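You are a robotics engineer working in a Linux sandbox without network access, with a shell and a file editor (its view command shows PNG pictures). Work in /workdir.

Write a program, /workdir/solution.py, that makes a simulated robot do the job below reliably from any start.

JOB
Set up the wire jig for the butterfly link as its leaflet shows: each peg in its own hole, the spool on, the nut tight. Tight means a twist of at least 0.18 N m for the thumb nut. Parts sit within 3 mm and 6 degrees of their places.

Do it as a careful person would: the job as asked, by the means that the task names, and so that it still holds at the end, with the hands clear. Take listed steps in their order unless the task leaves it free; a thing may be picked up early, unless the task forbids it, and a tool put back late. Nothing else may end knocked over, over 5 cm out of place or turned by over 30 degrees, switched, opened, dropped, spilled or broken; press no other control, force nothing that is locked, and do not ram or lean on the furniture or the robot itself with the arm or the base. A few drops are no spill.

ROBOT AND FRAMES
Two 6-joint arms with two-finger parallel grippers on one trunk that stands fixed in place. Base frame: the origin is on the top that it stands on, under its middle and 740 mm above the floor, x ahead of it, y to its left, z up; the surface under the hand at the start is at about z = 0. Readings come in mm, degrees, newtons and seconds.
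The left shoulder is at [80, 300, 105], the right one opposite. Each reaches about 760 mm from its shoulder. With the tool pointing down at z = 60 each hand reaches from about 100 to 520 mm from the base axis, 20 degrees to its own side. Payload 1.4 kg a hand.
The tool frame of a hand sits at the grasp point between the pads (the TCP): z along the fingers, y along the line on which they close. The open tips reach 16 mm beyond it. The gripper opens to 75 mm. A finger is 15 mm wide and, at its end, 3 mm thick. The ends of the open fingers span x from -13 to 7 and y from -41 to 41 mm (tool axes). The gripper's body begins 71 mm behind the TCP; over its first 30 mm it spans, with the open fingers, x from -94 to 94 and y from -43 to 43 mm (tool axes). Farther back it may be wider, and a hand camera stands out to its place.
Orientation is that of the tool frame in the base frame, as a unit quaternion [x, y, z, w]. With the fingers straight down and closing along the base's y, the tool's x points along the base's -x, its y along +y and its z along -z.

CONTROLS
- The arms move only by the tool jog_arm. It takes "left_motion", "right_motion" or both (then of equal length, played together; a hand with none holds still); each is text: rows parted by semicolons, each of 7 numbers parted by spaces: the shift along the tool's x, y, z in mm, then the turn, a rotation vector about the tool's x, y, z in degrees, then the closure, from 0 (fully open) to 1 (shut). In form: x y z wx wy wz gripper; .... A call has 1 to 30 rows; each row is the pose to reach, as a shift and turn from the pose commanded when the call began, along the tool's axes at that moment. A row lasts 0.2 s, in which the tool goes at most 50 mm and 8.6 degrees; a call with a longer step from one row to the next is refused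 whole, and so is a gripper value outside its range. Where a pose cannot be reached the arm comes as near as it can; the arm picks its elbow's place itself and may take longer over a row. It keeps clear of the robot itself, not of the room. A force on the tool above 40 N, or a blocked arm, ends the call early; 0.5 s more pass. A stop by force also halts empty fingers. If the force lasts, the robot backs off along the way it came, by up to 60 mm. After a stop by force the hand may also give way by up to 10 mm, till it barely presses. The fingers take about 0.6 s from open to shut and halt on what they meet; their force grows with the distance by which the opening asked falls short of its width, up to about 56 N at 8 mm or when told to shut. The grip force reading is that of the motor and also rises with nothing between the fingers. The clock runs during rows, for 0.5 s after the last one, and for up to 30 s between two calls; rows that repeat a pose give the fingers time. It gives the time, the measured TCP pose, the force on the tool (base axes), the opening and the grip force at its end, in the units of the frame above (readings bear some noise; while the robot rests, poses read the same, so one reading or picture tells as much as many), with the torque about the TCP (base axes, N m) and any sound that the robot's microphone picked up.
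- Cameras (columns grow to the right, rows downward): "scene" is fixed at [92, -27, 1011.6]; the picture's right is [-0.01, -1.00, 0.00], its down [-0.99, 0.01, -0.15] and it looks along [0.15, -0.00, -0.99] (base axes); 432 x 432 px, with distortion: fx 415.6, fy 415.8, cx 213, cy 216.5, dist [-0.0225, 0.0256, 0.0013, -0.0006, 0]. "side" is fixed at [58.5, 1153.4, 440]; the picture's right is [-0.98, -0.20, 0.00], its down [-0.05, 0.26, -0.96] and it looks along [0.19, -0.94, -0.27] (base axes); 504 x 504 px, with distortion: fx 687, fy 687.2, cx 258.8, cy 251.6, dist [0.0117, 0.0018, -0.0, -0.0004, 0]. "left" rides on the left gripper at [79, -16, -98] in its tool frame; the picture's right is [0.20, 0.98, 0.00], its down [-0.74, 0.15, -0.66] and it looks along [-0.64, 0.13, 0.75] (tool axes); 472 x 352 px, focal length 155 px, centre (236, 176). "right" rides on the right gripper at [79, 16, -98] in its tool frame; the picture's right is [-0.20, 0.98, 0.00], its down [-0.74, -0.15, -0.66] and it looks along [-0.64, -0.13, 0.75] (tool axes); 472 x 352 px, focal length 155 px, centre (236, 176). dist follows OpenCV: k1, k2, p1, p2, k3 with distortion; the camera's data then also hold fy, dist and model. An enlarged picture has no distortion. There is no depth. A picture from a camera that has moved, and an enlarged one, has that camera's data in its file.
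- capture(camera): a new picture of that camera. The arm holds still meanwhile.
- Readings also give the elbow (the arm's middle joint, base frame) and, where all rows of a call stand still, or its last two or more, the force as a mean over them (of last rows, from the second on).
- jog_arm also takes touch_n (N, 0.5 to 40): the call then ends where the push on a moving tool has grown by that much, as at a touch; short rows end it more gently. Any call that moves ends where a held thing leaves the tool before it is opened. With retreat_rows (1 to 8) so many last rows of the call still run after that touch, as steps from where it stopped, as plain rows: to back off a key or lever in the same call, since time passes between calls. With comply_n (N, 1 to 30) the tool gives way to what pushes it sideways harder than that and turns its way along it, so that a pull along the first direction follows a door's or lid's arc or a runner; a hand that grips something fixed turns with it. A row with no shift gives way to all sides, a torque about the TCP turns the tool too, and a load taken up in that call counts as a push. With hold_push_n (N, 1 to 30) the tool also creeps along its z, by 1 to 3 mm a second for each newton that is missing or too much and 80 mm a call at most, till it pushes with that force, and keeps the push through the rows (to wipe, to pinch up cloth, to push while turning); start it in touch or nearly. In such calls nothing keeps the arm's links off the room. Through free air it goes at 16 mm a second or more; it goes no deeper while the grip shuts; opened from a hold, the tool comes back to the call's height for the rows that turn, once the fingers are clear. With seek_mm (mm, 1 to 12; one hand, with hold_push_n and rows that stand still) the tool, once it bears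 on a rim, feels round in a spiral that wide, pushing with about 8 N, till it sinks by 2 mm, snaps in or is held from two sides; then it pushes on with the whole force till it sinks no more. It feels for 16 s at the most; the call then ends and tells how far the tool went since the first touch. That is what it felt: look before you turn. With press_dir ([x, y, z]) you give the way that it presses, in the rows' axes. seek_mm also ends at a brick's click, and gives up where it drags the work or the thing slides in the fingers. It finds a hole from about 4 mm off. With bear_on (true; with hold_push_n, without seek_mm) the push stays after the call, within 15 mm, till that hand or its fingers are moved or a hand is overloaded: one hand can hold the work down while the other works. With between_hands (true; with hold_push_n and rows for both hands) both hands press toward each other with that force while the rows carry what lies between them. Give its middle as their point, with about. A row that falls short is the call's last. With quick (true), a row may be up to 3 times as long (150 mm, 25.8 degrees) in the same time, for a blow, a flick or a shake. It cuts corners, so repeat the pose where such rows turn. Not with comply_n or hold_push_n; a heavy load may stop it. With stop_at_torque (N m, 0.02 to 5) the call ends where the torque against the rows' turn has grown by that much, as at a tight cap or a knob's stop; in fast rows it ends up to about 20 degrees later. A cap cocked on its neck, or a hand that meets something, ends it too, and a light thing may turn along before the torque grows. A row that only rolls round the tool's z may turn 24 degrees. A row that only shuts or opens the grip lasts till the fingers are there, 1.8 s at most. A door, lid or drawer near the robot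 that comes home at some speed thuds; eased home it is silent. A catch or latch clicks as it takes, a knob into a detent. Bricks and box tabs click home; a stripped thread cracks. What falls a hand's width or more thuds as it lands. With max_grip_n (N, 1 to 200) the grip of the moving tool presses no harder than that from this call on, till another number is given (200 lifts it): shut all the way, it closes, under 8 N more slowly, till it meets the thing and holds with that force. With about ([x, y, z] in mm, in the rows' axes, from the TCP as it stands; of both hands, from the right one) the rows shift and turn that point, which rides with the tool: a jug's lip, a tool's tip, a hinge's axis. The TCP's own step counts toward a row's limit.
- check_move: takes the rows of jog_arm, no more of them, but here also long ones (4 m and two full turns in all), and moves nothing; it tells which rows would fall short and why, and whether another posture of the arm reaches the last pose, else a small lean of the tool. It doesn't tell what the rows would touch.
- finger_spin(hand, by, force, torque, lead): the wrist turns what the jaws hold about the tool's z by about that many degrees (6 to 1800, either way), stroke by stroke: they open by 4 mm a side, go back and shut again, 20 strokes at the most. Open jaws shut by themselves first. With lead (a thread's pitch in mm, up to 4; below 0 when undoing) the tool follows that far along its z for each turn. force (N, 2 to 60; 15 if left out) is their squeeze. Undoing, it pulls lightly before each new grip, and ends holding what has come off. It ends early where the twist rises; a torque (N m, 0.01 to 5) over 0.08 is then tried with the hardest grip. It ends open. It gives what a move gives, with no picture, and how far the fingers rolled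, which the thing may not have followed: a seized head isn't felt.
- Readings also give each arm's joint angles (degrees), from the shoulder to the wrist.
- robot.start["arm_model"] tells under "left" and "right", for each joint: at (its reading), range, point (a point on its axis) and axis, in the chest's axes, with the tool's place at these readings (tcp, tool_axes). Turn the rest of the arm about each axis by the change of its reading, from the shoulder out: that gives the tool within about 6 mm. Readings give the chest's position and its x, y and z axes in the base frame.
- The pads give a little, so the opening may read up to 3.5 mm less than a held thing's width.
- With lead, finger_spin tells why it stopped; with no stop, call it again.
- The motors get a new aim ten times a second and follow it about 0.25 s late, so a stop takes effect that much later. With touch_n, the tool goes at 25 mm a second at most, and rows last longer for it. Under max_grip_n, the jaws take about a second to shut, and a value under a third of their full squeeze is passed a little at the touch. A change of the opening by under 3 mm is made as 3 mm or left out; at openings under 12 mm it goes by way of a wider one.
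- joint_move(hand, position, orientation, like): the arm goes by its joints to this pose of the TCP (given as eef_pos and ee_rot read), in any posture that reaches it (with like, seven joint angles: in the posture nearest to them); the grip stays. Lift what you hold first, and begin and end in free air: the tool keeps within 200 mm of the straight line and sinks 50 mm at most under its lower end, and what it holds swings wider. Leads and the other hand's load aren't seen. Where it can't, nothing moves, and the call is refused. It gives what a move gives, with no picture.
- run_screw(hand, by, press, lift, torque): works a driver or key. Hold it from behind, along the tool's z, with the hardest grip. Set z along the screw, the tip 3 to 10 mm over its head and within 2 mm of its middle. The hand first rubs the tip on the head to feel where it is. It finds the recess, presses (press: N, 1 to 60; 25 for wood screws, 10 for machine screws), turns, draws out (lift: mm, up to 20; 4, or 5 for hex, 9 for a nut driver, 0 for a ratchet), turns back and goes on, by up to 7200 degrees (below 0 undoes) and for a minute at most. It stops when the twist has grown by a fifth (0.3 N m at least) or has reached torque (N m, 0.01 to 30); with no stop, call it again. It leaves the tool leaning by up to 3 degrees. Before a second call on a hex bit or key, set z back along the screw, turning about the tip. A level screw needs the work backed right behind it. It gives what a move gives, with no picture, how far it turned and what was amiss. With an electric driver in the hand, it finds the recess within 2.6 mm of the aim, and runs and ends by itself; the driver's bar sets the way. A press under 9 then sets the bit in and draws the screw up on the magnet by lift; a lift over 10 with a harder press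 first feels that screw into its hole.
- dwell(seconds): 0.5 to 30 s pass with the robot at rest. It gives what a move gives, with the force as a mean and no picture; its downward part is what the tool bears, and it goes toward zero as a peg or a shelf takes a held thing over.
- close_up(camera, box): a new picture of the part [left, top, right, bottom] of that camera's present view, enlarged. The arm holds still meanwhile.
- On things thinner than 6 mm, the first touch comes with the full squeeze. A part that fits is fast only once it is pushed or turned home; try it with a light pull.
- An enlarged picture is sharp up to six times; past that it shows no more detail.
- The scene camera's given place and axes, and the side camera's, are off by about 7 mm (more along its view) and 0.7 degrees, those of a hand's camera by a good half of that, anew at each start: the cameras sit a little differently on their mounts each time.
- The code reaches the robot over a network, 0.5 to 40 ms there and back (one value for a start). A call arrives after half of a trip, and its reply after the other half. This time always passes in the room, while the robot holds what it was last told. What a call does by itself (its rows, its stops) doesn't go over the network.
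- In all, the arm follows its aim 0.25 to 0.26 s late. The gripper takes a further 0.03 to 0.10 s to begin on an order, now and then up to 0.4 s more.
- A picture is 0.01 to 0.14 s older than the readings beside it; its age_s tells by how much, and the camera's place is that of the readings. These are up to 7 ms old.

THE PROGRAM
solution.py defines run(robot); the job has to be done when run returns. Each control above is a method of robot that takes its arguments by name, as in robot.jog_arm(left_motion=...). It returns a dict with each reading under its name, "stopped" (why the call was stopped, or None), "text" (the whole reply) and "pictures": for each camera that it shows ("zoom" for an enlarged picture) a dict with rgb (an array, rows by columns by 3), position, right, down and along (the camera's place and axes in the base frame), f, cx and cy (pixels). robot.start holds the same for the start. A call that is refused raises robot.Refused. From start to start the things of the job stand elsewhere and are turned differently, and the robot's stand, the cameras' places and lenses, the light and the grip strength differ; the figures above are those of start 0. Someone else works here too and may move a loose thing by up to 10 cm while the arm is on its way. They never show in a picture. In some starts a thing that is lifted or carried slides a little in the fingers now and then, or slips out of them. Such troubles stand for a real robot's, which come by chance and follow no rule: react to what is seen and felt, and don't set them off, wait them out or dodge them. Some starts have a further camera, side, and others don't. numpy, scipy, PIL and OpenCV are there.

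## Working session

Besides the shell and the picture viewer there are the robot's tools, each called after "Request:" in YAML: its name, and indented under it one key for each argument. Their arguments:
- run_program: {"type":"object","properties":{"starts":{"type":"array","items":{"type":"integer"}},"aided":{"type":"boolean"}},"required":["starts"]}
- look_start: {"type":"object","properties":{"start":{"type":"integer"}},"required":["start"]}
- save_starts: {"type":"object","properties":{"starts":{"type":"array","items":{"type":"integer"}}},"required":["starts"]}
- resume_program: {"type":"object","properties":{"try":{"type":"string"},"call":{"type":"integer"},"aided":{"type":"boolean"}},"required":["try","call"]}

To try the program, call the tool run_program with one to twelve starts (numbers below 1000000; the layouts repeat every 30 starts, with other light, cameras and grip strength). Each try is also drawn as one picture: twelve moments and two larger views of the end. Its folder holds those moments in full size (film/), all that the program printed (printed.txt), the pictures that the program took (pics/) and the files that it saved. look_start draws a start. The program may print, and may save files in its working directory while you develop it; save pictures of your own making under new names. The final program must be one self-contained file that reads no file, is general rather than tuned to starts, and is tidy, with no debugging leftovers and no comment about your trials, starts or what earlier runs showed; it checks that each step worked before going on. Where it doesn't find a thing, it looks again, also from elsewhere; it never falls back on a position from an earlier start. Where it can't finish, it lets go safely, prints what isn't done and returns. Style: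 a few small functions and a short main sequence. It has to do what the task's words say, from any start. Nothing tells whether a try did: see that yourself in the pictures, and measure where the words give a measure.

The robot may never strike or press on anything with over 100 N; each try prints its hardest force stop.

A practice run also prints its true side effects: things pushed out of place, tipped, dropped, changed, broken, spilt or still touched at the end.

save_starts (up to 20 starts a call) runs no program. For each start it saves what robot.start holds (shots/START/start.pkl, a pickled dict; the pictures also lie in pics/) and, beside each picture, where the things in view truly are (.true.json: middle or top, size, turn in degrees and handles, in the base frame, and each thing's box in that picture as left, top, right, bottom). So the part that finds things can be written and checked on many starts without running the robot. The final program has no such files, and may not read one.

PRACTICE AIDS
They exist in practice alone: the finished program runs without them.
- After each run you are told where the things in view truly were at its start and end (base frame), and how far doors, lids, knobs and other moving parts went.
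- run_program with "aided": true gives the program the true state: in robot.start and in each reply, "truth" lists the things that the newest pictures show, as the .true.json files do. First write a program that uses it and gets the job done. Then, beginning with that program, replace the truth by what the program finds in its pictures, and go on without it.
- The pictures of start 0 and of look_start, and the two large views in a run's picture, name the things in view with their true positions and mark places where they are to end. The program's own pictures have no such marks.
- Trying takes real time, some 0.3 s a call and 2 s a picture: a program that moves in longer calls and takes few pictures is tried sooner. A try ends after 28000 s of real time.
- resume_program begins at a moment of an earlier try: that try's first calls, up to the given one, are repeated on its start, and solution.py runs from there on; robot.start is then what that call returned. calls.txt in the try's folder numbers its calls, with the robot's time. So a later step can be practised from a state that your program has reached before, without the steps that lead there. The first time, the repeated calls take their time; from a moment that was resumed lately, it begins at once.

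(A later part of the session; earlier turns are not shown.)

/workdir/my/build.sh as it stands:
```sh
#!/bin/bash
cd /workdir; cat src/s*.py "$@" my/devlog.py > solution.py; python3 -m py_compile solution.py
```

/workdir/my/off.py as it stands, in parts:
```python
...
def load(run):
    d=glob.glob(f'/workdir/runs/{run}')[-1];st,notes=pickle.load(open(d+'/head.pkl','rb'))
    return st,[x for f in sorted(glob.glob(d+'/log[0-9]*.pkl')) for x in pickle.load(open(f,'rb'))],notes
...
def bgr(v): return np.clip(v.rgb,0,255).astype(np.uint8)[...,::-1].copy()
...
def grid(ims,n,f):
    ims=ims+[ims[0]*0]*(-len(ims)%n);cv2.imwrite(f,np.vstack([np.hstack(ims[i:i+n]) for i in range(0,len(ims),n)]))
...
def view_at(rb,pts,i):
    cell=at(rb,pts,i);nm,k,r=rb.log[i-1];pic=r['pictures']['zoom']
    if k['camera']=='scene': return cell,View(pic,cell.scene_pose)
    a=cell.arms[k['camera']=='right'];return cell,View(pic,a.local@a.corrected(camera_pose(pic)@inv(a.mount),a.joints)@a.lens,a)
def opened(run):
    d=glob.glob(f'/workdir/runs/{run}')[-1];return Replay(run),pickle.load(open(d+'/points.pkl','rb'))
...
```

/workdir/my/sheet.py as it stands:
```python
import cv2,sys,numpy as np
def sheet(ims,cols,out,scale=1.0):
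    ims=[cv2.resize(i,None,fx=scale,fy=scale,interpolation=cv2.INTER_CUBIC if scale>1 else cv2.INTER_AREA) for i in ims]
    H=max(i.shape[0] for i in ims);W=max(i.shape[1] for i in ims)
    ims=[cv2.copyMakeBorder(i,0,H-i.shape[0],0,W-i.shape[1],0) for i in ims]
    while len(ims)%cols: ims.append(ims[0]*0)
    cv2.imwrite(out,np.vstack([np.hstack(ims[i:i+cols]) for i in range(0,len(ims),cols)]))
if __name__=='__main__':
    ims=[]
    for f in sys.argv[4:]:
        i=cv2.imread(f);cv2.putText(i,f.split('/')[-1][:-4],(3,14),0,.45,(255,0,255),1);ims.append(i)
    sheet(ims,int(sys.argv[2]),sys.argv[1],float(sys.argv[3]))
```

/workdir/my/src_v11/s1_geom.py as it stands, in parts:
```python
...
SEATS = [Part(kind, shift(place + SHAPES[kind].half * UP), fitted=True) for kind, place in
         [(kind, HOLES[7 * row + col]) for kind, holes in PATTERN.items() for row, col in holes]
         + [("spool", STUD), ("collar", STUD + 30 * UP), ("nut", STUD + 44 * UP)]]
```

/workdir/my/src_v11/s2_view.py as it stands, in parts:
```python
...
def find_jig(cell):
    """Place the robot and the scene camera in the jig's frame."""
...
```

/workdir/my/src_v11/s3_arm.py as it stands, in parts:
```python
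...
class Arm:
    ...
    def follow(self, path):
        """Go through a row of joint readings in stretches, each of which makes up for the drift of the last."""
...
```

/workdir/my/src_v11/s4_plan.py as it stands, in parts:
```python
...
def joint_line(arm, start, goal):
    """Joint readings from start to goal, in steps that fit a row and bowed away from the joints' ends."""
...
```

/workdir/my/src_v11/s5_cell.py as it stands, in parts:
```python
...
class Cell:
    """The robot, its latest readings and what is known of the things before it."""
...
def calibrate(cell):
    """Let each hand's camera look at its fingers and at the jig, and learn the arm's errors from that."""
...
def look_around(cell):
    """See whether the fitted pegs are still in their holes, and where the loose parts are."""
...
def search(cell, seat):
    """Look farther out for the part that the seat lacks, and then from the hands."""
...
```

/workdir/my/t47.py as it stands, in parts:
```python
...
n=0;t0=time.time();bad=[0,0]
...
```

Request:
run_program:
  starts: [2003,2020,2006,2007,2013,2014,2015,2026,2027,2019,2022,2001]

```text
start 2003: the program ran to its end; ended at 1003 s after 719 calls; force stops 0; side effects: none; picture: runs/035_start2003/film.png
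truly, at the start (base frame, mm): small blue peg middle [116.0, -23.0, 15.0], turned -125.0 degrees; small blue peg middle [149.0, -79.0, 25.0], turned -34.0 degrees; small blue peg middle [361.0, -57.0, 25.0], turned 88.0 degrees; small blue peg middle [205.0, -237.0, 15.0], turned 72.0 degrees; medium red peg middle [310.0, 163.0, 25.0], turned 171.0 degrees; medium red peg middle [354.0, -202.0, 15.0], turned -3.0 degrees; large yellow peg middle [142.0, -240.0, 15.0], turned 1.0 degrees; large yellow peg middle [413.0, 12.0, 25.0], turned -178.0 degrees; copper wire spool middle [398.0, 244.0, 25.0], turned 152.0 degrees; brake collar middle [254.0, 228.0, 15.0], turned 158.0 degrees; thumb nut middle [160.0, 222.0, 17.0], turned 132.0 degrees; short white ring cone middle [585.0, -312.0, 28.0], turned -91.0 degrees; teal t-shirt middle [262.0, -473.0, 36.0], its own corners (two of the hem, then the upper outer ends) [[265.0, -552.0, 5.0], [259.0, -480.0, 5.0], [362.0, -426.0, 5.0], [184.0, -526.0, 5.0]], the middle of its top edge [287.0, -389.0, 9.0], 20% lying open; short brown ring cone middle [598.0, 378.0, 28.0], turned -91.0 degrees; tall white ring cone middle [616.0, -268.0, 40.0], turned -91.0 degrees; white basket middle [272.0, -476.0, 43.0], turned -1.0 degrees
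truly, at the end (base frame, mm): small blue peg middle [226.0, 46.0, 32.0], turned -99.0 degrees; small blue peg middle [262.0, 45.0, 32.0], turned -68.0 degrees; small blue peg middle [210.0, 100.0, 32.0], turned 118.0 degrees; small blue peg middle [207.0, -8.0, 32.0], turned 102.0 degrees; medium red peg middle [191.0, 64.0, 32.0], turned 68.0 degrees; medium red peg middle [190.0, 28.0, 32.0], turned 162.0 degrees; large yellow peg middle [244.0, 9.0, 32.0], turned -30.0 degrees; large yellow peg middle [245.0, 81.0, 32.0], turned -147.0 degrees; copper wire spool middle [228.0, 150.0, 43.0], turned -132.0 degrees; brake collar middle [228.0, 150.0, 62.0], turned 174.0 degrees; thumb nut middle [228.0, 151.0, 74.0], turned 138.0 degrees; teal t-shirt middle [262.0, -473.0, 36.0], its own corners (two of the hem, then the upper outer ends) [[265.0, -552.0, 5.0], [259.0, -480.0, 5.0], [362.0, -426.0, 5.0], [184.0, -526.0, 5.0]], the middle of its top edge [287.0, -389.0, 9.0], 20% lying open; white basket middle [272.0, -476.0, 43.0], turned -1.0 degrees; wire jig middle [227.0, 78.0, 46.0], turned -91.0 degrees
Trying again: the nut is not where it was.

start 2020: the program ran to its end; ended at 1337 s after 924 calls; force stops 0; side effects: none; picture: runs/035_start2020/film.png
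truly, at the start (base frame, mm): small blue peg middle [164.0, -169.0, 15.0], turned 57.0 degrees; small blue peg middle [181.0, -223.0, 15.0], turned -67.0 degrees; small blue peg middle [428.0, -206.0, 25.0], turned 178.0 degrees; small blue peg middle [170.0, -66.0, 15.0], turned -60.0 degrees; medium red peg middle [389.0, -134.0, 25.0], turned -128.0 degrees; medium red peg middle [376.0, -342.0, 10.0], turned -1.0 degrees; large yellow peg middle [253.0, -397.0, 15.0], turned 107.0 degrees; large yellow peg middle [391.0, 28.0, 25.0], turned -1.0 degrees; copper wire spool middle [424.0, -70.0, 25.0], turned 105.0 degrees; brake collar middle [272.0, 81.0, 15.0], turned -88.0 degrees; thumb nut middle [176.0, 167.0, 17.0], turned 112.0 degrees; green project board middle [321.0, -61.0, 13.0], turned -88.0 degrees; short brown ring cone middle [623.0, 267.0, 28.0], turned -88.0 degrees; short beige ring cone middle [619.0, 377.0, 28.0], turned -88.0 degrees; tall brown ring cone middle [651.0, 313.0, 40.0], turned -88.0 degrees; wire jig middle [271.0, -55.0, 46.0], turned -88.0 degrees
truly, at the end (base frame, mm): small blue peg middle [273.0, -87.0, 32.0], turned 71.0 degrees; small blue peg middle [253.0, -34.0, 32.0], turned -49.0 degrees; small blue peg middle [256.0, -142.0, 32.0], turned -86.0 degrees; small blue peg middle [309.0, -86.0, 32.0], turned -76.0 degrees; medium red peg middle [236.0, -70.0, 32.0], turned -151.0 degrees; medium red peg middle [238.0, -106.0, 32.0], turned -176.0 degrees; large yellow peg middle [290.0, -51.0, 32.0], turned 164.0 degrees; large yellow peg middle [292.0, -123.0, 32.0], turned -17.0 degrees; copper wire spool middle [269.0, 17.0, 43.0], turned 119.0 degrees; brake collar middle [270.0, 17.0, 62.0], turned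 -58.0 degrees; thumb nut middle [270.0, 18.0, 74.0], turned 152.0 degrees; teal t-shirt middle [339.0, -602.0, 36.0], its own corners (two of the hem, then the upper outer ends) [[347.0, -681.0, 5.0], [336.0, -609.0, 5.0], [435.0, -549.0, 5.0], [264.0, -660.0, 5.0]], the middle of its top edge [359.0, -518.0, 9.0], 20% lying open; white basket middle [348.0, -605.0, 43.0], turned 2.0 degrees; green project board middle [321.0, -61.0, 13.0], turned -88.0 degrees; wire jig middle [272.0, -55.0, 46.0], turned -88.0 degrees
Trying again: the red peg sits badly in the fingers.
Trying again: stopped in row 1 (right hand): the held thing left the tool; the commanded pose is now the measured one.
Trying again: stopped in row 4 (right hand): the held thing left the tool; the commanded pose is now the measured one.

start 2006: the program ran to its end; ended at 1128 s after 795 calls; force stops 0; side effects: none; picture: runs/035_start2006/film.png
truly, at the start (base frame, mm): small blue peg middle [405.0, -363.0, 15.0], turned 141.0 degrees; small blue peg middle [159.0, -89.0, 7.0], turned 67.0 degrees; small blue peg middle [425.0, -18.0, 25.0], turned 93.0 degrees; small blue peg middle [185.0, -137.0, 15.0], turned -38.0 degrees; medium red peg middle [460.0, -99.0, 25.0], turned 69.0 degrees; medium red peg middle [458.0, -337.0, 15.0], turned -120.0 degrees; large yellow peg middle [293.0, -406.0, 13.0], turned -48.0 degrees; large yellow peg middle [469.0, -146.0, 25.0], turned 95.0 degrees; copper wire spool middle [382.0, 81.0, 25.0], turned -44.0 degrees; brake collar middle [227.0, 134.0, 15.0], turned -136.0 degrees; thumb nut middle [143.0, 113.0, 17.0], turned 52.0 degrees; short brown ring cone middle [563.0, 291.0, 28.0], turned -76.0 degrees;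 short beige ring cone middle [536.0, 398.0, 28.0], turned -76.0 degrees; tall brown ring cone middle [581.0, 342.0, 40.0], turned -76.0 degrees; green project board middle [333.0, -91.0, 13.0], turned -76.0 degrees; wire jig middle [282.0, -95.0, 46.0], turned -76.0 degrees
truly, at the end (base frame, mm): small blue peg middle [326.0, -118.0, 32.0], turned -128.0 degrees; small blue peg middle [286.0, -183.0, 32.0], turned -173.0 degrees; small blue peg middle [261.0, -78.0, 32.0], turned 108.0 degrees; small blue peg middle [291.0, -126.0, 32.0], turned -44.0 degrees; medium red peg middle [252.0, -117.0, 32.0], turned 160.0 degrees; medium red peg middle [260.0, -152.0, 32.0], turned -152.0 degrees; large yellow peg middle [317.0, -157.0, 32.0], turned 154.0 degrees; large yellow peg middle [300.0, -87.0, 32.0], turned 124.0 degrees; copper wire spool middle [267.0, -25.0, 43.0], turned 1.0 degrees; brake collar middle [267.0, -25.0, 62.0], turned -47.0 degrees; thumb nut middle [266.0, -24.0, 74.0], turned 134.0 degrees; green project board middle [333.0, -90.0, 13.0], turned -76.0 degrees; teal t-shirt middle [459.0, -618.0, 36.0], its own corners (two of the hem, then the upper outer ends) [[482.0, -693.0, 5.0], [457.0, -625.0, 5.0], [543.0, -546.0, 5.0], [397.0, -689.0, 5.0]], the middle of its top edge [461.0, -531.0, 9.0], 20% lying open; wire jig middle [283.0, -95.0, 46.0], turned -77.0 degrees; white basket middle [469.0, -618.0, 43.0], turned 14.0 degrees; short beige ring cone middle [536.0, 398.0, 28.0], turned -76.0 degrees

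start 2007: the program ran to its end; ended at 1052 s after 758 calls; force stops 0; side effects: none; picture: runs/035_start2007/film.png
truly, at the start (base frame, mm): small blue peg middle [166.0, 57.0, 15.0], turned 171.0 degrees; small blue peg middle [228.0, -12.0, 25.0], turned 66.0 degrees; small blue peg middle [437.0, 103.0, 25.0], turned 142.0 degrees; small blue peg middle [218.0, 52.0, 25.0], turned 125.0 degrees; medium red peg middle [400.0, 173.0, 25.0], turned -159.0 degrees; medium red peg middle [365.0, -106.0, 10.0], turned -13.0 degrees; large yellow peg middle [232.0, -121.0, 15.0], turned -110.0 degrees; large yellow peg middle [472.0, -11.0, 25.0], turned -137.0 degrees; copper wire spool middle [452.0, 244.0, 25.0], turned 154.0 degrees; brake collar middle [429.0, 407.0, 15.0], turned 75.0 degrees; thumb nut middle [205.0, 394.0, 7.0], turned 6.0 degrees; teal t-shirt middle [342.0, -365.0, 36.0], its own corners (two of the hem, then the upper outer ends) [[345.0, -444.0, 5.0], [339.0, -372.0, 5.0], [442.0, -318.0, 5.0], [264.0, -418.0, 5.0]], the middle of its top edge [367.0, -281.0, 9.0], 20% lying open; white basket middle [352.0, -368.0, 43.0], turned -1.0 degrees; wire jig middle [307.0, 185.0, 46.0], turned -91.0 degrees; green project board middle [357.0, 177.0, 13.0], turned -91.0 degrees; wire jig leaflet middle [628.0, 181.0, 133.0], turned -92.0 degrees
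truly, at the end (base frame, mm): small blue peg middle [306.0, 153.0, 32.0], turned -156.0 degrees; small blue peg middle [289.0, 208.0, 32.0], turned 113.0 degrees; small blue peg middle [287.0, 100.0, 32.0], turned 127.0 degrees; small blue peg middle [342.0, 153.0, 32.0], turned 155.0 degrees; medium red peg middle [270.0, 172.0, 32.0], turned -72.0 degrees; medium red peg middle [270.0, 136.0, 32.0], turned 88.0 degrees; large yellow peg middle [325.0, 189.0, 32.0], turned -81.0 degrees; large yellow peg middle [323.0, 117.0, 32.0], turned -107.0 degrees; copper wire spool middle [308.0, 258.0, 43.0], turned 52.0 degrees; brake collar middle [308.0, 259.0, 62.0], turned 120.0 degrees; thumb nut middle [308.0, 258.0, 74.0], turned 8.0 degrees; teal t-shirt middle [342.0, -365.0, 36.0], its own corners (two of the hem, then the upper outer ends) [[345.0, -444.0, 5.0], [339.0, -372.0, 5.0], [442.0, -318.0, 5.0], [264.0, -418.0, 5.0]], the middle of its top edge [367.0, -281.0, 9.0], 20% lying open; white basket middle [352.0, -368.0, 43.0], turned -1.0 degrees; wire jig middle [307.0, 186.0, 46.0], turned -91.0 degrees; green project board middle [357.0, 177.0, 13.0], turned -91.0 degrees

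start 2013: the program ran to its end; ended at 1175 s after 840 calls; force stops 0; side effects: none; picture: runs/035_start2013/film.png
truly, at the start (base frame, mm): small blue peg middle [220.0, -202.0, 15.0], turned 25.0 degrees; small blue peg middle [209.0, -172.0, 15.0], turned 36.0 degrees; small blue peg middle [462.0, -62.0, 25.0], turned 39.0 degrees; small blue peg middle [354.0, -378.0, 15.0], turned 100.0 degrees; medium red peg middle [416.0, -72.0, 25.0], turned 170.0 degrees; medium red peg middle [426.0, -290.0, 29.0], turned -76.0 degrees; large yellow peg middle [287.0, -372.0, 15.0], turned 44.0 degrees; large yellow peg middle [493.0, -167.0, 25.0], turned -157.0 degrees; copper wire spool middle [444.0, 2.0, 25.0], turned 24.0 degrees; brake collar middle [170.0, 28.0, 13.0], turned -82.0 degrees; thumb nut middle [141.0, 129.0, 11.0], turned -59.0 degrees; short brown ring cone middle [573.0, 313.0, 28.0], turned -76.0 degrees; green project board middle [341.0, -67.0, 13.0], turned -76.0 degrees; tall brown ring cone middle [592.0, 364.0, 40.0], turned -76.0 degrees; tall beige ring cone middle [566.0, 471.0, 40.0], turned -76.0 degrees; wire jig middle [291.0, -72.0, 46.0], turned -76.0 degrees
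truly, at the end (base frame, mm): small blue peg middle [269.0, -55.0, 32.0], turned 16.0 degrees; small blue peg middle [334.0, -95.0, 32.0], turned 20.0 degrees; small blue peg middle [294.0, -160.0, 32.0], turned 22.0 degrees; small blue peg middle [299.0, -103.0, 32.0], turned 160.0 degrees; medium red peg middle [260.0, -93.0, 32.0], turned 140.0 degrees; medium red peg middle [268.0, -128.0, 32.0], turned -153.0 degrees; large yellow peg middle [309.0, -64.0, 32.0], turned 103.0 degrees; large yellow peg middle [325.0, -134.0, 32.0], turned -25.0 degrees; copper wire spool middle [275.0, 0.0, 43.0], turned 23.0 degrees; brake collar middle [275.0, -1.0, 62.0], turned -41.0 degrees; thumb nut middle [276.0, -1.0, 74.0], turned 121.0 degrees; teal t-shirt middle [464.0, -595.0, 36.0], its own corners (two of the hem, then the upper outer ends) [[488.0, -671.0, 5.0], [463.0, -603.0, 5.0], [549.0, -524.0, 5.0], [403.0, -666.0, 5.0]], the middle of its top edge [467.0, -508.0, 9.0], 20% lying open; white basket middle [474.0, -596.0, 43.0], turned 14.0 degrees; green project board middle [341.0, -68.0, 13.0], turned -76.0 degrees; wire jig middle [292.0, -71.0, 46.0], turned -77.0 degrees
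Trying again: the collar is not in its place.
Trying again: no clear way for the right arm.

start 2014: the program ran to its end; ended at 1067 s after 768 calls; force stops 0; side effects: none; picture: runs/035_start2014/film.png
truly, at the start (base frame, mm): small blue peg middle [248.0, -244.0, 15.0], turned 172.0 degrees; small blue peg middle [256.0, -166.0, 25.0], turned 123.0 degrees; small blue peg middle [366.0, -14.0, 25.0], turned 24.0 degrees; small blue peg middle [126.0, -71.0, 15.0], turned -1.0 degrees; medium red peg middle [404.0, -44.0, 25.0], turned 51.0 degrees; medium red peg middle [509.0, -86.0, 25.0], turned 17.0 degrees; large yellow peg middle [293.0, -282.0, 15.0], turned 107.0 degrees; large yellow peg middle [260.0, 148.0, 25.0], turned -121.0 degrees; copper wire spool middle [228.0, 221.0, 25.0], turned -16.0 degrees; brake collar middle [140.0, 244.0, 13.0], turned 153.0 degrees; thumb nut middle [65.0, 112.0, 17.0], turned -27.0 degrees; short brown ring cone middle [309.0, 451.0, 28.0], turned -50.0 degrees; wire jig leaflet middle [485.0, 171.0, 133.0], turned -50.0 degrees; tall brown ring cone middle [303.0, 505.0, 40.0], turned -50.0 degrees; teal t-shirt middle [612.0, -412.0, 36.0], its own corners (two of the hem, then the upper outer ends) [[666.0, -470.0, 5.0], [614.0, -419.0, 5.0], [656.0, -311.0, 5.0], [588.0, -503.0, 5.0]], the middle of its top edge [576.0, -333.0, 9.0], 20% lying open; white basket middle [621.0, -408.0, 43.0], turned 40.0 degrees
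truly, at the end (base frame, mm): small blue peg middle [246.0, -44.0, 32.0], turned -144.0 degrees; small blue peg middle [197.0, -14.0, 32.0], turned 154.0 degrees; small blue peg middle [266.0, -97.0, 32.0], turned 23.0 degrees; small blue peg middle [273.0, -21.0, 32.0], turned -16.0 degrees; medium red peg middle [207.0, -53.0, 32.0], turned 141.0 degrees; medium red peg middle [230.0, -81.0, 32.0], turned -59.0 degrees; large yellow peg middle [283.0, -60.0, 32.0], turned 122.0 degrees; large yellow peg middle [237.0, -5.0, 32.0], turned -143.0 degrees; copper wire spool middle [179.0, 37.0, 43.0], turned 58.0 degrees; brake collar middle [178.0, 37.0, 62.0], turned -127.0 degrees; thumb nut middle [179.0, 37.0, 74.0], turned 51.0 degrees; short brown ring cone middle [309.0, 451.0, 28.0], turned -50.0 degrees; tall brown ring cone middle [303.0, 505.0, 40.0], turned -50.0 degrees; wire jig leaflet middle [485.0, 171.0, 133.0], turned -50.0 degrees

start 2015: the program ran to its end; ended at 1258 s after 907 calls; force stops 0; side effects: none; picture: runs/035_start2015/film.png
truly, at the start (base frame, mm): small blue peg middle [176.0, -178.0, 15.0], turned -115.0 degrees; small blue peg middle [195.0, -206.0, 15.0], turned -140.0 degrees; small blue peg middle [291.0, 122.0, 25.0], turned -23.0 degrees; small blue peg middle [239.0, -318.0, 7.0], turned -52.0 degrees; medium red peg middle [310.0, 164.0, 25.0], turned 101.0 degrees; medium red peg middle [443.0, -230.0, 15.0], turned 35.0 degrees; large yellow peg middle [345.0, -342.0, 15.0], turned 5.0 degrees; large yellow peg middle [414.0, 11.0, 25.0], turned -141.0 degrees; copper wire spool middle [170.0, 174.0, 25.0], turned -20.0 degrees; brake collar middle [147.0, 82.0, 15.0], turned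 -146.0 degrees; thumb nut middle [-10.0, 87.0, 7.0], turned 14.0 degrees; short beige ring cone middle [294.0, 509.0, 28.0], turned -55.0 degrees; tall beige ring cone middle [293.0, 563.0, 40.0], turned -55.0 degrees; tall brown ring cone middle [356.0, 472.0, 40.0], turned -55.0 degrees; short brown ring cone middle [357.0, 418.0, 28.0], turned -55.0 degrees; teal t-shirt middle [579.0, -469.0, 36.0], its own corners (two of the hem, then the upper outer ends) [[628.0, -531.0, 5.0], [580.0, -476.0, 5.0], [632.0, -372.0, 5.0], [547.0, -557.0, 5.0]], the middle of its top edge [551.0, -386.0, 9.0], 20% lying open
truly, at the end (base frame, mm): small blue peg middle [278.0, -48.0, 32.0], turned -99.0 degrees; small blue peg middle [248.0, -68.0, 32.0], turned -93.0 degrees; small blue peg middle [203.0, -34.0, 32.0], turned -130.0 degrees; small blue peg middle [264.0, -123.0, 32.0], turned -27.0 degrees; medium red peg middle [209.0, -74.0, 32.0], turned 42.0 degrees; medium red peg middle [229.0, -103.0, 32.0], turned 35.0 degrees; large yellow peg middle [243.0, -28.0, 32.0], turned 64.0 degrees; large yellow peg middle [284.0, -88.0, 32.0], turned -172.0 degrees; copper wire spool middle [189.0, 18.0, 43.0], turned 44.0 degrees; brake collar middle [189.0, 18.0, 62.0], turned -128.0 degrees; thumb nut middle [189.0, 18.0, 74.0], turned -154.0 degrees; short beige ring cone middle [294.0, 509.0, 28.0], turned -55.0 degrees; tall beige ring cone middle [293.0, 563.0, 40.0], turned -55.0 degrees; tall brown ring cone middle [356.0, 472.0, 40.0], turned -55.0 degrees; short brown ring cone middle [357.0, 418.0, 28.0], turned -55.0 degrees; wire jig middle [230.0, -42.0, 46.0], turned -56.0 degrees

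start 2026: the program ran to its end; ended at 2048 s after 1342 calls; force stops 0; side effects: none; picture: runs/035_start2026/film.png
truly, at the start (base frame, mm): small blue peg middle [331.0, -311.0, 7.0], turned -166.0 degrees; small blue peg middle [231.0, -254.0, 17.0], turned -75.0 degrees; small blue peg middle [452.0, -169.0, 25.0], turned -6.0 degrees; small blue peg middle [156.0, -90.0, 15.0], turned 20.0 degrees; medium red peg middle [452.0, -112.0, 25.0], turned -128.0 degrees; medium red peg middle [459.0, -226.0, 25.0], turned 153.0 degrees; large yellow peg middle [308.0, -335.0, 15.0], turned -86.0 degrees; large yellow peg middle [441.0, 3.0, 25.0], turned -73.0 degrees; copper wire spool middle [332.0, 128.0, 25.0], turned 35.0 degrees; brake collar middle [138.0, 84.0, 15.0], turned -144.0 degrees; thumb nut middle [129.0, 231.0, 12.0], turned 9.0 degrees; short brown ring cone middle [534.0, 377.0, 28.0], turned -77.0 degrees; short beige ring cone middle [509.0, 484.0, 28.0], turned -77.0 degrees; teal t-shirt middle [423.0, -531.0, 36.0], its own corners (two of the hem, then the upper outer ends) [[445.0, -607.0, 5.0], [421.0, -538.0, 5.0], [507.0, -460.0, 5.0], [361.0, -602.0, 5.0]], the middle of its top edge [426.0, -444.0, 9.0], 20% lying open; white basket middle [432.0, -532.0, 43.0], turned 13.0 degrees; tall beige ring cone middle [527.0, 534.0, 40.0], turned -77.0 degrees
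truly, at the end (base frame, mm): small blue peg middle [254.0, -97.0, 32.0], turned -17.0 degrees; small blue peg middle [229.0, 8.0, 32.0], turned 112.0 degrees; small blue peg middle [295.0, -32.0, 32.0], turned 115.0 degrees; small blue peg middle [259.0, -40.0, 32.0], turned 5.0 degrees; medium red peg middle [228.0, -66.0, 32.0], turned -113.0 degrees; medium red peg middle [220.0, -31.0, 32.0], turned -26.0 degrees; large yellow peg middle [269.0, -1.0, 32.0], turned -26.0 degrees; large yellow peg middle [285.0, -71.0, 32.0], turned -88.0 degrees; copper wire spool middle [235.0, 61.0, 43.0], turned 81.0 degrees; brake collar middle [235.0, 61.0, 62.0], turned -39.0 degrees; thumb nut middle [235.0, 62.0, 74.0], turned 53.0 degrees; teal t-shirt middle [423.0, -531.0, 36.0], its own corners (two of the hem, then the upper outer ends) [[445.0, -607.0, 5.0], [421.0, -538.0, 5.0], [507.0, -460.0, 5.0], [361.0, -602.0, 5.0]], the middle of its top edge [426.0, -444.0, 9.0], 20% lying open; white basket middle [432.0, -532.0, 43.0], turned 13.0 degrees; short beige ring cone middle [509.0, 484.0, 28.0], turned -77.0 degrees; short brown ring cone middle [534.0, 377.0, 28.0], turned -77.0 degrees; tall beige ring cone middle [527.0, 534.0, 40.0], turned -77.0 degrees
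Trying again: the nut is not in the fingers.
Trying again: the left hand did not get there.
Trying again: the left hand did not get there.
Trying again: the left hand did not get there.
Trying again: the left hand did not get there.
Trying again: the left hand did not get there.
Trying again: the left hand did not get there.
Trying again: stopped in row 1 (left hand): the arm was blocked (arm near the robot's body); the commanded pose is now the measured one.
Trying again: the left hand did not get there.
Trying again: the left hand did not get there.
Trying again: the left hand did not get there.
Trying again: stopped in row 1 (left hand): the arm was blocked (arm near the robot's body); the commanded pose is now the measured one.
Trying again: no way to take the nut.

start 2027: the program ran to its end; ended at 1359 s after 939 calls; force stops 0; side effects: none; picture: runs/035_start2027/film.png
truly, at the start (base frame, mm): small blue peg middle [211.0, -136.0, 25.0], turned 83.0 degrees; small blue peg middle [280.0, -112.0, 18.0], turned -114.0 degrees; small blue peg middle [423.0, 49.0, 25.0], turned -6.0 degrees; small blue peg middle [193.0, -64.0, 25.0], turned 152.0 degrees; medium red peg middle [329.0, -139.0, 29.0], turned -79.0 degrees; medium red peg middle [459.0, -229.0, 15.0], turned -158.0 degrees; large yellow peg middle [247.0, -283.0, 15.0], turned 24.0 degrees; large yellow peg middle [378.0, -5.0, 25.0], turned 90.0 degrees; copper wire spool middle [438.0, -90.0, 25.0], turned -38.0 degrees; brake collar middle [374.0, 280.0, 15.0], turned 81.0 degrees; thumb nut middle [177.0, 183.0, 17.0], turned 44.0 degrees; short brown ring cone middle [565.0, 385.0, 28.0], turned -79.0 degrees; teal t-shirt middle [422.0, -518.0, 36.0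], its own corners (two of the hem, then the upper outer ends) [[442.0, -595.0, 5.0], [420.0, -526.0, 5.0], [508.0, -450.0, 5.0], [357.0, -587.0, 5.0]], the middle of its top edge [428.0, -431.0, 9.0], 20% lying open; white basket middle [431.0, -519.0, 43.0], turned 11.0 degrees; short beige ring cone middle [543.0, 493.0, 28.0], turned -79.0 degrees; wire jig leaflet middle [581.0, 70.0, 133.0], turned -79.0 degrees
truly, at the end (base frame, mm): small blue peg middle [310.0, -13.0, 32.0], turned 128.0 degrees; small blue peg middle [267.0, -76.0, 32.0], turned 132.0 degrees; small blue peg middle [246.0, 30.0, 32.0], turned -34.0 degrees; small blue peg middle [275.0, -20.0, 32.0], turned 154.0 degrees; medium red peg middle [243.0, -45.0, 32.0], turned 27.0 degrees; medium red peg middle [236.0, -9.0, 32.0], turned -130.0 degrees; large yellow peg middle [299.0, -52.0, 32.0], turned -62.0 degrees; large yellow peg middle [285.0, 19.0, 32.0], turned -44.0 degrees; copper wire spool middle [254.0, 83.0, 43.0], turned -8.0 degrees; brake collar middle [255.0, 83.0, 62.0], turned 35.0 degrees; thumb nut middle [254.0, 83.0, 74.0], turned 70.0 degrees; teal t-shirt middle [422.0, -518.0, 36.0], its own corners (two of the hem, then the upper outer ends) [[442.0, -595.0, 5.0], [420.0, -526.0, 5.0], [508.0, -450.0, 5.0], [357.0, -587.0, 5.0]], the middle of its top edge [428.0, -431.0, 9.0], 20% lying open; white basket middle [431.0, -519.0, 43.0], turned 11.0 degrees; short beige ring cone middle [543.0, 493.0, 28.0], turned -79.0 degrees
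Trying again: the yellow peg is not where it was.

start 2019: the program ran to its end; ended at 1098 s after 804 calls; force stops 0; side effects: none; picture: runs/035_start2019/film.png
truly, at the start (base frame, mm): small blue peg middle [174.0, 115.0, 15.0], turned 89.0 degrees; small blue peg middle [182.0, -33.0, 15.0], turned -98.0 degrees; small blue peg middle [425.0, 69.0, 25.0], turned -22.0 degrees; small blue peg middle [151.0, 8.0, 15.0], turned -168.0 degrees; medium red peg middle [404.0, 130.0, 25.0], turned 120.0 degrees; medium red peg middle [429.0, -88.0, 20.0], turned -92.0 degrees; large yellow peg middle [190.0, -121.0, 15.0], turned 130.0 degrees; large yellow peg middle [376.0, 228.0, 25.0], turned 179.0 degrees; copper wire spool middle [420.0, 306.0, 25.0], turned -44.0 degrees; brake collar middle [190.0, 270.0, 11.0], turned 92.0 degrees; thumb nut middle [230.0, 401.0, 11.0], turned 39.0 degrees; teal t-shirt middle [342.0, -408.0, 36.0], its own corners (two of the hem, then the upper outer ends) [[347.0, -487.0, 5.0], [338.0, -415.0, 5.0], [440.0, -357.0, 5.0], [266.0, -464.0, 5.0]], the middle of its top edge [364.0, -324.0, 9.0], 20% lying open; white basket middle [351.0, -411.0, 43.0], turned 1.0 degrees; wire jig middle [288.0, 141.0, 46.0], turned -89.0 degrees; green project board middle [338.0, 134.0, 13.0], turned -89.0 degrees; wire jig leaflet middle [605.0, 149.0, 133.0], turned -88.0 degrees
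truly, at the end (base frame, mm): small blue peg middle [325.0, 109.0, 32.0], turned 104.0 degrees; small blue peg middle [270.0, 162.0, 32.0], turned -54.0 degrees; small blue peg middle [272.0, 54.0, 32.0], turned -141.0 degrees; small blue peg middle [289.0, 109.0, 32.0], turned -132.0 degrees; medium red peg middle [253.0, 126.0, 32.0], turned 9.0 degrees; medium red peg middle [253.0, 90.0, 32.0], turned 111.0 degrees; large yellow peg middle [307.0, 73.0, 32.0], turned 68.0 degrees; large yellow peg middle [306.0, 145.0, 32.0], turned 155.0 degrees; copper wire spool middle [287.0, 213.0, 43.0], turned -44.0 degrees; brake collar middle [288.0, 213.0, 62.0], turned -135.0 degrees; thumb nut middle [287.0, 213.0, 74.0], turned -32.0 degrees; teal t-shirt middle [342.0, -408.0, 36.0], its own corners (two of the hem, then the upper outer ends) [[347.0, -487.0, 5.0], [338.0, -415.0, 5.0], [440.0, -357.0, 5.0], [266.0, -464.0, 5.0]], the middle of its top edge [364.0, -324.0, 9.0], 20% lying open; white basket middle [351.0, -411.0, 43.0], turned 1.0 degrees; wire jig middle [288.0, 141.0, 46.0], turned -89.0 degrees; green project board middle [338.0, 134.0, 13.0], turned -89.0 degrees

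start 2022: the program ran to its end; ended at 991 s after 710 calls; force stops 0; side effects: none; picture: runs/035_start2022/film.png
truly, at the start (base frame, mm): small blue peg middle [204.0, -150.0, 15.0], turned -37.0 degrees; small blue peg middle [349.0, -276.0, 15.0], turned -21.0 degrees; small blue peg middle [401.0, 28.0, 25.0], turned 46.0 degrees; small blue peg middle [200.0, -55.0, 15.0], turned -64.0 degrees; medium red peg middle [469.0, 57.0, 25.0], turned 91.0 degrees; medium red peg middle [504.0, -193.0, 25.0], turned 62.0 degrees; large yellow peg middle [274.0, -274.0, 25.0], turned -139.0 degrees; large yellow peg middle [417.0, -79.0, 25.0], turned -59.0 degrees; copper wire spool middle [298.0, 210.0, 25.0], turned 7.0 degrees; brake collar middle [170.0, 60.0, 9.0], turned 158.0 degrees; thumb nut middle [140.0, 197.0, 9.0], turned -136.0 degrees; short brown ring cone middle [571.0, 390.0, 28.0], turned -76.0 degrees; teal t-shirt middle [467.0, -519.0, 36.0], its own corners (two of the hem, then the upper outer ends) [[490.0, -595.0, 5.0], [465.0, -526.0, 5.0], [551.0, -447.0, 5.0], [405.0, -591.0, 5.0]], the middle of its top edge [469.0, -432.0, 9.0], 20% lying open; tall brown ring cone middle [589.0, 441.0, 40.0], turned -76.0 degrees; white basket middle [477.0, -520.0, 43.0], turned 14.0 degrees; wire jig leaflet middle [588.0, 109.0, 133.0], turned -77.0 degrees
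truly, at the end (base frame, mm): small blue peg middle [299.0, -29.0, 32.0], turned 39.0 degrees; small blue peg middle [294.0, -85.0, 32.0], turned -83.0 degrees; small blue peg middle [268.0, 20.0, 32.0], turned -61.0 degrees; small blue peg middle [334.0, -20.0, 32.0], turned -140.0 degrees; medium red peg middle [268.0, -54.0, 32.0], turned 31.0 degrees; medium red peg middle [259.0, -20.0, 32.0], turned 152.0 degrees; large yellow peg middle [307.0, 11.0, 32.0], turned -110.0 degrees; large yellow peg middle [325.0, -59.0, 32.0], turned -61.0 degrees; copper wire spool middle [274.0, 73.0, 43.0], turned 23.0 degrees; brake collar middle [274.0, 73.0, 62.0], turned -162.0 degrees; thumb nut middle [274.0, 74.0, 74.0], turned -141.0 degrees; teal t-shirt middle [467.0, -519.0, 36.0], its own corners (two of the hem, then the upper outer ends) [[490.0, -595.0, 5.0], [465.0, -526.0, 5.0], [551.0, -447.0, 5.0], [405.0, -591.0, 5.0]], the middle of its top edge [469.0, -432.0, 9.0], 20% lying open; white basket middle [477.0, -520.0, 43.0], turned 14.0 degrees

start 2001: the program ran to its end; ended at 2431 s after 2806 calls; force stops 0; side effects: none; picture: runs/035_start2001/film.png
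truly, at the start (base frame, mm): small blue peg middle [165.0, 73.0, 15.0], turned -128.0 degrees; small blue peg middle [250.0, -196.0, 15.0], turned -51.0 degrees; small blue peg middle [452.0, -105.0, 25.0], turned -115.0 degrees; small blue peg middle [154.0, -44.0, 15.0], turned -27.0 degrees; medium red peg middle [366.0, -13.0, 25.0], turned 175.0 degrees; medium red peg middle [365.0, -241.0, 10.0], turned -2.0 degrees; large yellow peg middle [183.0, -155.0, 23.0], turned 79.0 degrees; large yellow peg middle [404.0, -42.0, 25.0], turned -135.0 degrees; copper wire spool middle [430.0, 272.0, 25.0], turned -13.0 degrees; brake collar middle [315.0, 240.0, 15.0], turned 56.0 degrees; thumb nut middle [220.0, 263.0, 17.0], turned 140.0 degrees; short white ring cone middle [601.0, -343.0, 28.0], turned -97.0 degrees; teal t-shirt middle [264.0, -468.0, 36.0], its own corners (two of the hem, then the upper outer ends) [[258.0, -548.0, 5.0], [259.0, -475.0, 5.0], [368.0, -432.0, 5.0], [181.0, -513.0, 5.0]], the middle of its top edge [297.0, -388.0, 9.0], 20% lying open; white basket middle [273.0, -473.0, 43.0], turned -7.0 degrees; wire jig middle [287.0, 82.0, 46.0], turned -97.0 degrees; tall white ring cone middle [637.0, -302.0, 40.0], turned -97.0 degrees
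truly, at the end (base frame, mm): small blue peg middle [283.0, 50.0, 32.0], turned -113.0 degrees; small blue peg middle [258.0, -1.0, 32.0], turned -82.0 degrees; small blue peg middle [319.0, 46.0, 32.0], turned -130.0 degrees; small blue peg middle [272.0, 106.0, 32.0], turned -8.0 degrees; medium red peg middle [366.0, -13.0, 25.0], turned 175.0 degrees; medium red peg middle [365.0, -241.0, 10.0], turned -2.0 degrees; large yellow peg middle [183.0, -155.0, 23.0], turned 79.0 degrees; large yellow peg middle [404.0, -42.0, 25.0], turned -135.0 degrees; copper wire spool middle [430.0, 272.0, 25.0], turned -13.0 degrees; brake collar middle [315.0, 240.0, 15.0], turned 56.0 degrees; thumb nut middle [220.0, 263.0, 17.0], turned 140.0 degrees; teal t-shirt middle [264.0, -468.0, 36.0], its own corners (two of the hem, then the upper outer ends) [[258.0, -548.0, 5.0], [259.0, -475.0, 5.0], [368.0, -432.0, 5.0], [181.0, -513.0, 5.0]], the middle of its top edge [297.0, -388.0, 9.0], 20% lying open; white basket middle [273.0, -473.0, 43.0], turned -7.0 degrees; wire jig middle [287.0, 82.0, 46.0], turned -97.0 degrees
Trying again: the blue peg is not where it was.
Trying again: no yellow peg is to be seen.
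Trying again: no yellow peg is to be seen.
Trying again: no yellow peg is to be seen.
Trying again: no yellow peg is to be seen.
Trying again: no yellow peg is to be seen.
Trying again: no yellow peg is to be seen.
Trying again: no yellow peg is to be seen.
Trying again: no yellow peg is to be seen.
Trying again: no yellow peg is to be seen.
Trying again: no yellow peg is to be seen.
Trying again: no yellow peg is to be seen.
Trying again: no yellow peg is to be seen.
Trying again: no yellow peg is to be seen.
Trying again: no yellow peg is to be seen.
Trying again: no yellow peg is to be seen.
Stopped: the yellow peg could not be fitted.
Not fitted: yellow peg, yellow peg, red peg, red peg, spool, collar, nut
```

```bash
cd /workdir && sed -n 1,98p src/s2b_parts.py; python3 - <<'E'
import cv2,glob,numpy as np
f=sorted(glob.glob('/workdir/runs/035_start2001/pics/00*zoom*.png'))[:1]
a=cv2.resize(cv2.imread(f[0]),(352,352));b=[cv2.imread(f'/workdir/runs/035_start2001/pics/000_{s}.png') for s in('right',)]
cv2.imwrite('/workdir/my/a.png',np.hstack([a]+b))
E
ls runs/035_start2001/pics | wc -l
```

```text
# ---------------------------------------------------------------- seeing the parts

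def ramp(values, zero, one):
    return np.clip((values - zero) / (one - zero), 0, 1)


def tint(rgb, kind):
    """How much each pixel has the colour of that kind of part, from 0 to 1."""
    hue, saturation, value = cv2.split(cv2.cvtColor(rgb / 255, cv2.COLOR_RGB2HSV))

    def near(middle, width, least):
        return ramp(np.abs((hue - middle + 180) % 360 - 180), width + 4, width) * ramp(saturation, least - .12, least)

    if kind == "collar":
        return ramp(saturation, .36, .26) * ramp(value, .25, .45)
    if kind == "spool":
        return np.maximum(ramp(value, .6, .45) * (1 - near(125, 55, .15)), near(24, 10, .65))
    if kind == "nut":
        return np.maximum(near(48, 14, .56), ramp(value, .95, 1) * near(52, 14, .1))
    return near(*{"blue": (222, 18, .33), "red": (358, 10, .52), "yellow": (50, 10, .52)}[kind])


@functools.lru_cache(maxsize=None)
def own_outline(shape, polar, distance):
    """Visible edges (points, directions, weights) of a shape seen from a place in its x-z plane."""
    eye = distance * np.array([np.sin(np.radians(polar)) + 1e-6, 0, np.cos(np.radians(polar))])
    corners = np.array(shape.profile, float)
    sides = np.roll(corners, -1, 0) - corners
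    normals, edges = unit(sides[:, ::-1] * [1, -1]), []
    for i, (r, z) in enumerate(corners):
        angles = np.linspace(0, 2 * np.pi, int(2 * np.pi * r), endpoint=False)
        cos, sin = np.cos(angles), np.sin(angles)
        before, after = (out * (eye[0] * cos - r) + up * (eye[2] - z) > 0 for out, up in normals[[i - 1, i]])
        crease = .6 if normals[i - 1] @ normals[i] < .5 else shape.chamfer_contrast
        edges.append(np.c_[r * cos, r * sin, z + 0 * cos, -sin, cos, 0 * cos, (before ^ after) + crease * (before & after)])
        out, up = normals[i]
        if out > .1 and abs(r - up * (eye[2] - z) / out) < eye[0]:
            cos = (r - up * (eye[2] - z) / out) / eye[0]
            line = corners[i] + np.arange(.5, norm(sides[i]))[:, None] * unit(sides[i])
            for sin in np.sqrt(1 - cos ** 2) * np.array([-1, 1]):
                plane = np.array([[cos, sin, 0], [0, 0, 1]])
                edges.append(np.c_[line @ plane, np.tile([*unit(sides[i]) @ plane, 1], (len(line), 1))])
    edges = np.vstack(edges)
    sight = edges[:, None, :3] + unit(eye - edges[:, :3])[:, None] * np.arange(1, 45, 1.5)[:, None]
    off_axis = np.hypot(sight[..., 0], sight[..., 1])
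    outside = corners[:np.argmax(corners[:, 1]) + 1]
    blocked = (off_axis >= 1.23 * shape.bore) & (off_axis < np.interp(sight[..., 2], *outside.T[::-1], 0, 0) - .2)
    edges = edges[(edges[:, 6] > 0) & ~blocked.any(1)]
    return edges[:, :3], edges[:, 3:6], edges[:, 6]


def outline(part, view):
    """The part's visible edges: their places, pixels, normals in the picture and weights."""
    eye = apply(inv(part.pose), view.eye)
    points, directions, weights = own_outline(part.shape, round(angle_between(UP, eye)), 1.2 ** round(np.log(norm(eye)) / np.log(1.2)))
    pose = part.pose @ turn("z", np.degrees(np.arctan2(eye[1], eye[0])))
    points = apply(pose, points)
    pixels = view.pixels(points)
    along = unit(view.pixels(points + .1 * directions @ pose[:3, :3].T) - pixels)
    return points, pixels, along[:, ::-1] * [1, -1], weights


def evidence(view, kind):
    """For each pixel, the direction of its edge (as a doubled angle) and whether it has the part's colour."""
    image = cv2.GaussianBlur(np.log(view.rgb + 25), (0, 0), .7)
    image += image - image.mean(2, keepdims=True)
    slope = cv2.Sobel(image, -1, 1, 0) + 1j * cv2.Sobel(image, -1, 0, 1)
    field = (slope ** 2).sum(2) / ((np.abs(slope) ** 2).sum(2) + .25 ** 2)
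    edges = cv2.GaussianBlur(np.dstack([field.real, field.imag]), (0, 0), 1)
    return np.dstack([edges, tint(view.rgb, kind)]).astype(np.float32)


def template(part, view, reach, shown):
    """What the evidence looks like about a part that lies in the middle of the view, as far as it is shown."""
    points, pixels, normals, weights = outline(part, view)
    pixels = np.round(pixels - view.middle + reach).astype(np.int32)
    weights = weights * shown[pixels[:, 1], pixels[:, 0]]
    doubled = (normals[:, 0] + 1j * normals[:, 1]) ** 2 * weights / part.shape.girth
    image = np.zeros((2 * reach + 1, 2 * reach + 1, 3), np.float32)
    np.add.at(image, (pixels[:, 1], pixels[:, 0], slice(0, 2)), np.c_[doubled.real, doubled.imag])
    body = np.zeros(image.shape[:2], np.float32)
    pin = ((points - part.centre) @ part.axis < -part.shape.half - .1) & (part.shape.bore == 0)
    cv2.fillConvexPoly(body, cv2.convexHull(pixels[~pin]), 1)
    around = cv2.dilate(body, np.ones((5, 5))) - body
    image[..., 2] = shown * (.5 * body / body.sum() - .3 * (part.shape.bore == 0) * around / around.sum())
    return image, .25 * weights.sum() / part.shape.girth


def match(view, kind, centre, radius, axes, scale):
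    """Score the part for each axis, row and column about the centre; also gives a place's line of sight."""
    size = SHAPES[kind].size + 3
    facing, reach = view.facing(centre, radius + size, scale), int(size * scale)
    field, scores, grid = evidence(facing, kind), [], np.mgrid[-reach:reach + 1, -reach:reach + 1].T
    shown = view.shows(view.eye + norm(centre - view.eye) * facing.rays(facing.middle + grid.reshape(-1, 2)))
    for axis in axes:
        image, cost = template(Part(kind, frame_along(axis, centre)), facing, reach, shown.reshape(grid.shape[:2]) | (radius > 10))
        scores.append(cv2.matchTemplate(field, image, cv2.TM_CCORR) - cost)
    return np.array(scores), lambda row, col: facing.rays([col + reach, row + reach])
4002
```

View /workdir/my/a.png

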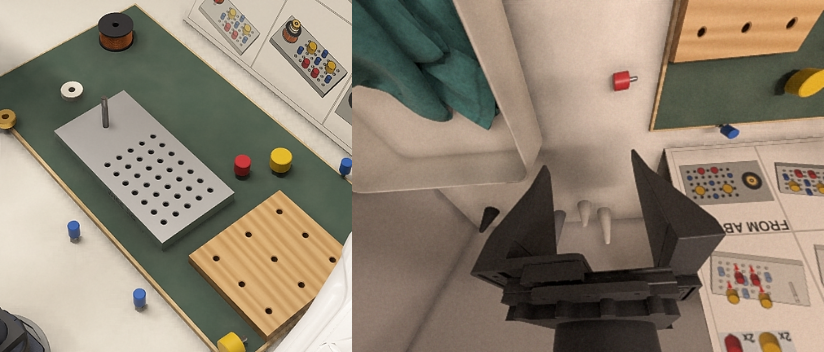

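```bash
cd /workdir && cat > /tmp/x.py <<'E'
def run(robot):
    cell = Cell(robot)
    for arm in cell.arms:
        arm.follow(joint_line(arm, arm.joints, arm.parked))
    find_jig(cell); calibrate(cell); look_around(cell)
    search(cell, SEATS[4])
E
my/build.sh /tmp/x.py
```

```text
(no output)
```

Request:
run_program:
  starts: [2001]

```text
start 2001: the program ran to its end; ended at 191 s after 205 calls; force stops 0; side effects: none; picture: runs/036_start2001/film.png
truly, at the start (base frame, mm): small blue peg middle [165.0, 73.0, 15.0], turned -128.0 degrees; small blue peg middle [250.0, -196.0, 15.0], turned -51.0 degrees; small blue peg middle [452.0, -105.0, 25.0], turned -115.0 degrees; small blue peg middle [154.0, -44.0, 15.0], turned -27.0 degrees; medium red peg middle [366.0, -13.0, 25.0], turned 175.0 degrees; medium red peg middle [365.0, -241.0, 10.0], turned -2.0 degrees; large yellow peg middle [183.0, -155.0, 23.0], turned 79.0 degrees; large yellow peg middle [404.0, -42.0, 25.0], turned -135.0 degrees; copper wire spool middle [430.0, 272.0, 25.0], turned -13.0 degrees; brake collar middle [315.0, 240.0, 15.0], turned 56.0 degrees; thumb nut middle [220.0, 263.0, 17.0], turned 140.0 degrees; short white ring cone middle [601.0, -343.0, 28.0], turned -97.0 degrees; teal t-shirt middle [264.0, -468.0, 36.0], its own corners (two of the hem, then the upper outer ends) [[258.0, -548.0, 5.0], [259.0, -475.0, 5.0], [368.0, -432.0, 5.0], [181.0, -513.0, 5.0]], the middle of its top edge [297.0, -388.0, 9.0], 20% lying open; white basket middle [273.0, -473.0, 43.0], turned -7.0 degrees; wire jig middle [287.0, 82.0, 46.0], turned -97.0 degrees; tall white ring cone middle [637.0, -302.0, 40.0], turned -97.0 degrees
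truly, at the end (base frame, mm): small blue peg middle [165.0, 73.0, 15.0], turned -128.0 degrees; small blue peg middle [250.0, -196.0, 15.0], turned -51.0 degrees; small blue peg middle [452.0, -105.0, 25.0], turned -115.0 degrees; small blue peg middle [154.0, -44.0, 15.0], turned -27.0 degrees; medium red peg middle [366.0, -13.0, 25.0], turned 175.0 degrees; medium red peg middle [365.0, -241.0, 10.0], turned -2.0 degrees; large yellow peg middle [183.0, -155.0, 23.0], turned 79.0 degrees; large yellow peg middle [404.0, -42.0, 25.0], turned -135.0 degrees; copper wire spool middle [430.0, 272.0, 25.0], turned -13.0 degrees; brake collar middle [315.0, 240.0, 15.0], turned 56.0 degrees; thumb nut middle [220.0, 263.0, 17.0], turned 140.0 degrees; teal t-shirt middle [264.0, -468.0, 36.0], its own corners (two of the hem, then the upper outer ends) [[258.0, -548.0, 5.0], [259.0, -475.0, 5.0], [368.0, -432.0, 5.0], [181.0, -513.0, 5.0]], the middle of its top edge [297.0, -388.0, 9.0], 20% lying open; short white ring cone middle [601.0, -343.0, 28.0], turned -97.0 degrees; white basket middle [273.0, -473.0, 43.0], turned -7.0 degrees; tall white ring cone middle [637.0, -302.0, 40.0], turned -97.0 degrees; short grey ring cone middle [588.0, -452.0, 28.0], turned -97.0 degrees

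    raise Trouble(f"no {seat.name} is to be seen")
<run_path>.Trouble: no yellow peg is to be seen
```

```bash
cd /workdir && grep survey runs/036_start2001/notes.txt | grep -v "\[\]" | sed 's/\.0//g; s/, /,/g' | cut -c1-210 | head -24
```

```text
66 survey blue [([24,-120,20],0,1.18),([166,187,30],0,1.17),([78,97,26],45,0.62)]
70 survey red [([85,90,30],0,1.36),([102,140,26],44,0.66),([-154,9,22],135,0.59),([-171,-88,22],138,0.49)]
74 survey spool [([-205,118,25],0,1.78),([264,-184,15],0,0.26),([-143,-89,38],46,-05),([95,-94,32],30,0.47)]
76 survey yellow [([-166,-91,20],0,-0.53),([-151,3,26],47,0.47)]
80 survey nut [([-170,-89,20],0,1.53),([-155,5,24],96,0.62),([101,142,20],0,-0.14),([-149,-282,14],103,09)]
84 survey collar [([-160,8,14],0,1.43),([-82,31,43],90,0.41),([425,-28,15],90,0.12),([-545,99,15],90,01)]
145 survey blue [([-67,9,37],180,0.19)]
157 survey blue [([143,-115,20],0,1.25)]
179 survey blue [([282,-1,20],0,1.15)]
180 survey yellow [([250,-78,23],90,0.66)]
```

```bash
cd /workdir && cat > my/t72.py <<'E'
exec(open('/workdir/my/off.py').read())
rb,pts=opened('036_start2001')
print({k:np.round(v,2).tolist() for k,v in rb.start['pictures']['scene'].items() if k in('position','along','f')})
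j0=[j for j,n in rb.notes if n.startswith('still')][0]
ims=[cv2.resize(rb.start['pictures']['scene']['rgb'][...,::-1].copy(),(330,330))]+[cv2.resize(bgr(view_at(rb,pts,i)[1]),(330,330)) for i in (j0+5,j0+7)]
grid(ims,3,'/workdir/my/a.png')
P=[]
for f in sorted(glob.glob('/workdir/runs/*/pics/000_scene.json')+glob.glob('/workdir/shots/*/pics/000_scene.json')):
    d=json.load(open(f));s=f.split('/')[3].split('start')[-1]
    if d['along'][2]>-.93: P.append((s,tuple(np.round(d['position']).astype(int).tolist())))
print(sorted(set(P)))
E
python3 my/t72.py
```

```text
{'position': [-157.2, -360.1, 822.3], 'along': [0.48, 0.46, -0.75], 'f': 519.0}
[('1010', (4, 163, 996)), ('1019', (-204, 23, 1282)), ('124', (-108, 6, 959)), ('2', (22, 174, 989)), ('2001', (-157, -360, 822)), ('24', (92, 276, 1012)), ('33', (2, 155, 988)), ('42', (-53, 96, 963)), ('46', (-36, 100, 960)), ('47', (-245, 22, 1284)), ('61', (-101, 80, 956)), ('64', (-109, -135, 960)), ('66', (-61, 36, 948)), ('68', (-194, 119, 1267)), ('71', (-110, 131, 942)), ('75', (38, -191, 968)), ('9', (79, -236, 972)), ('99', (76, -253, 965))]
```

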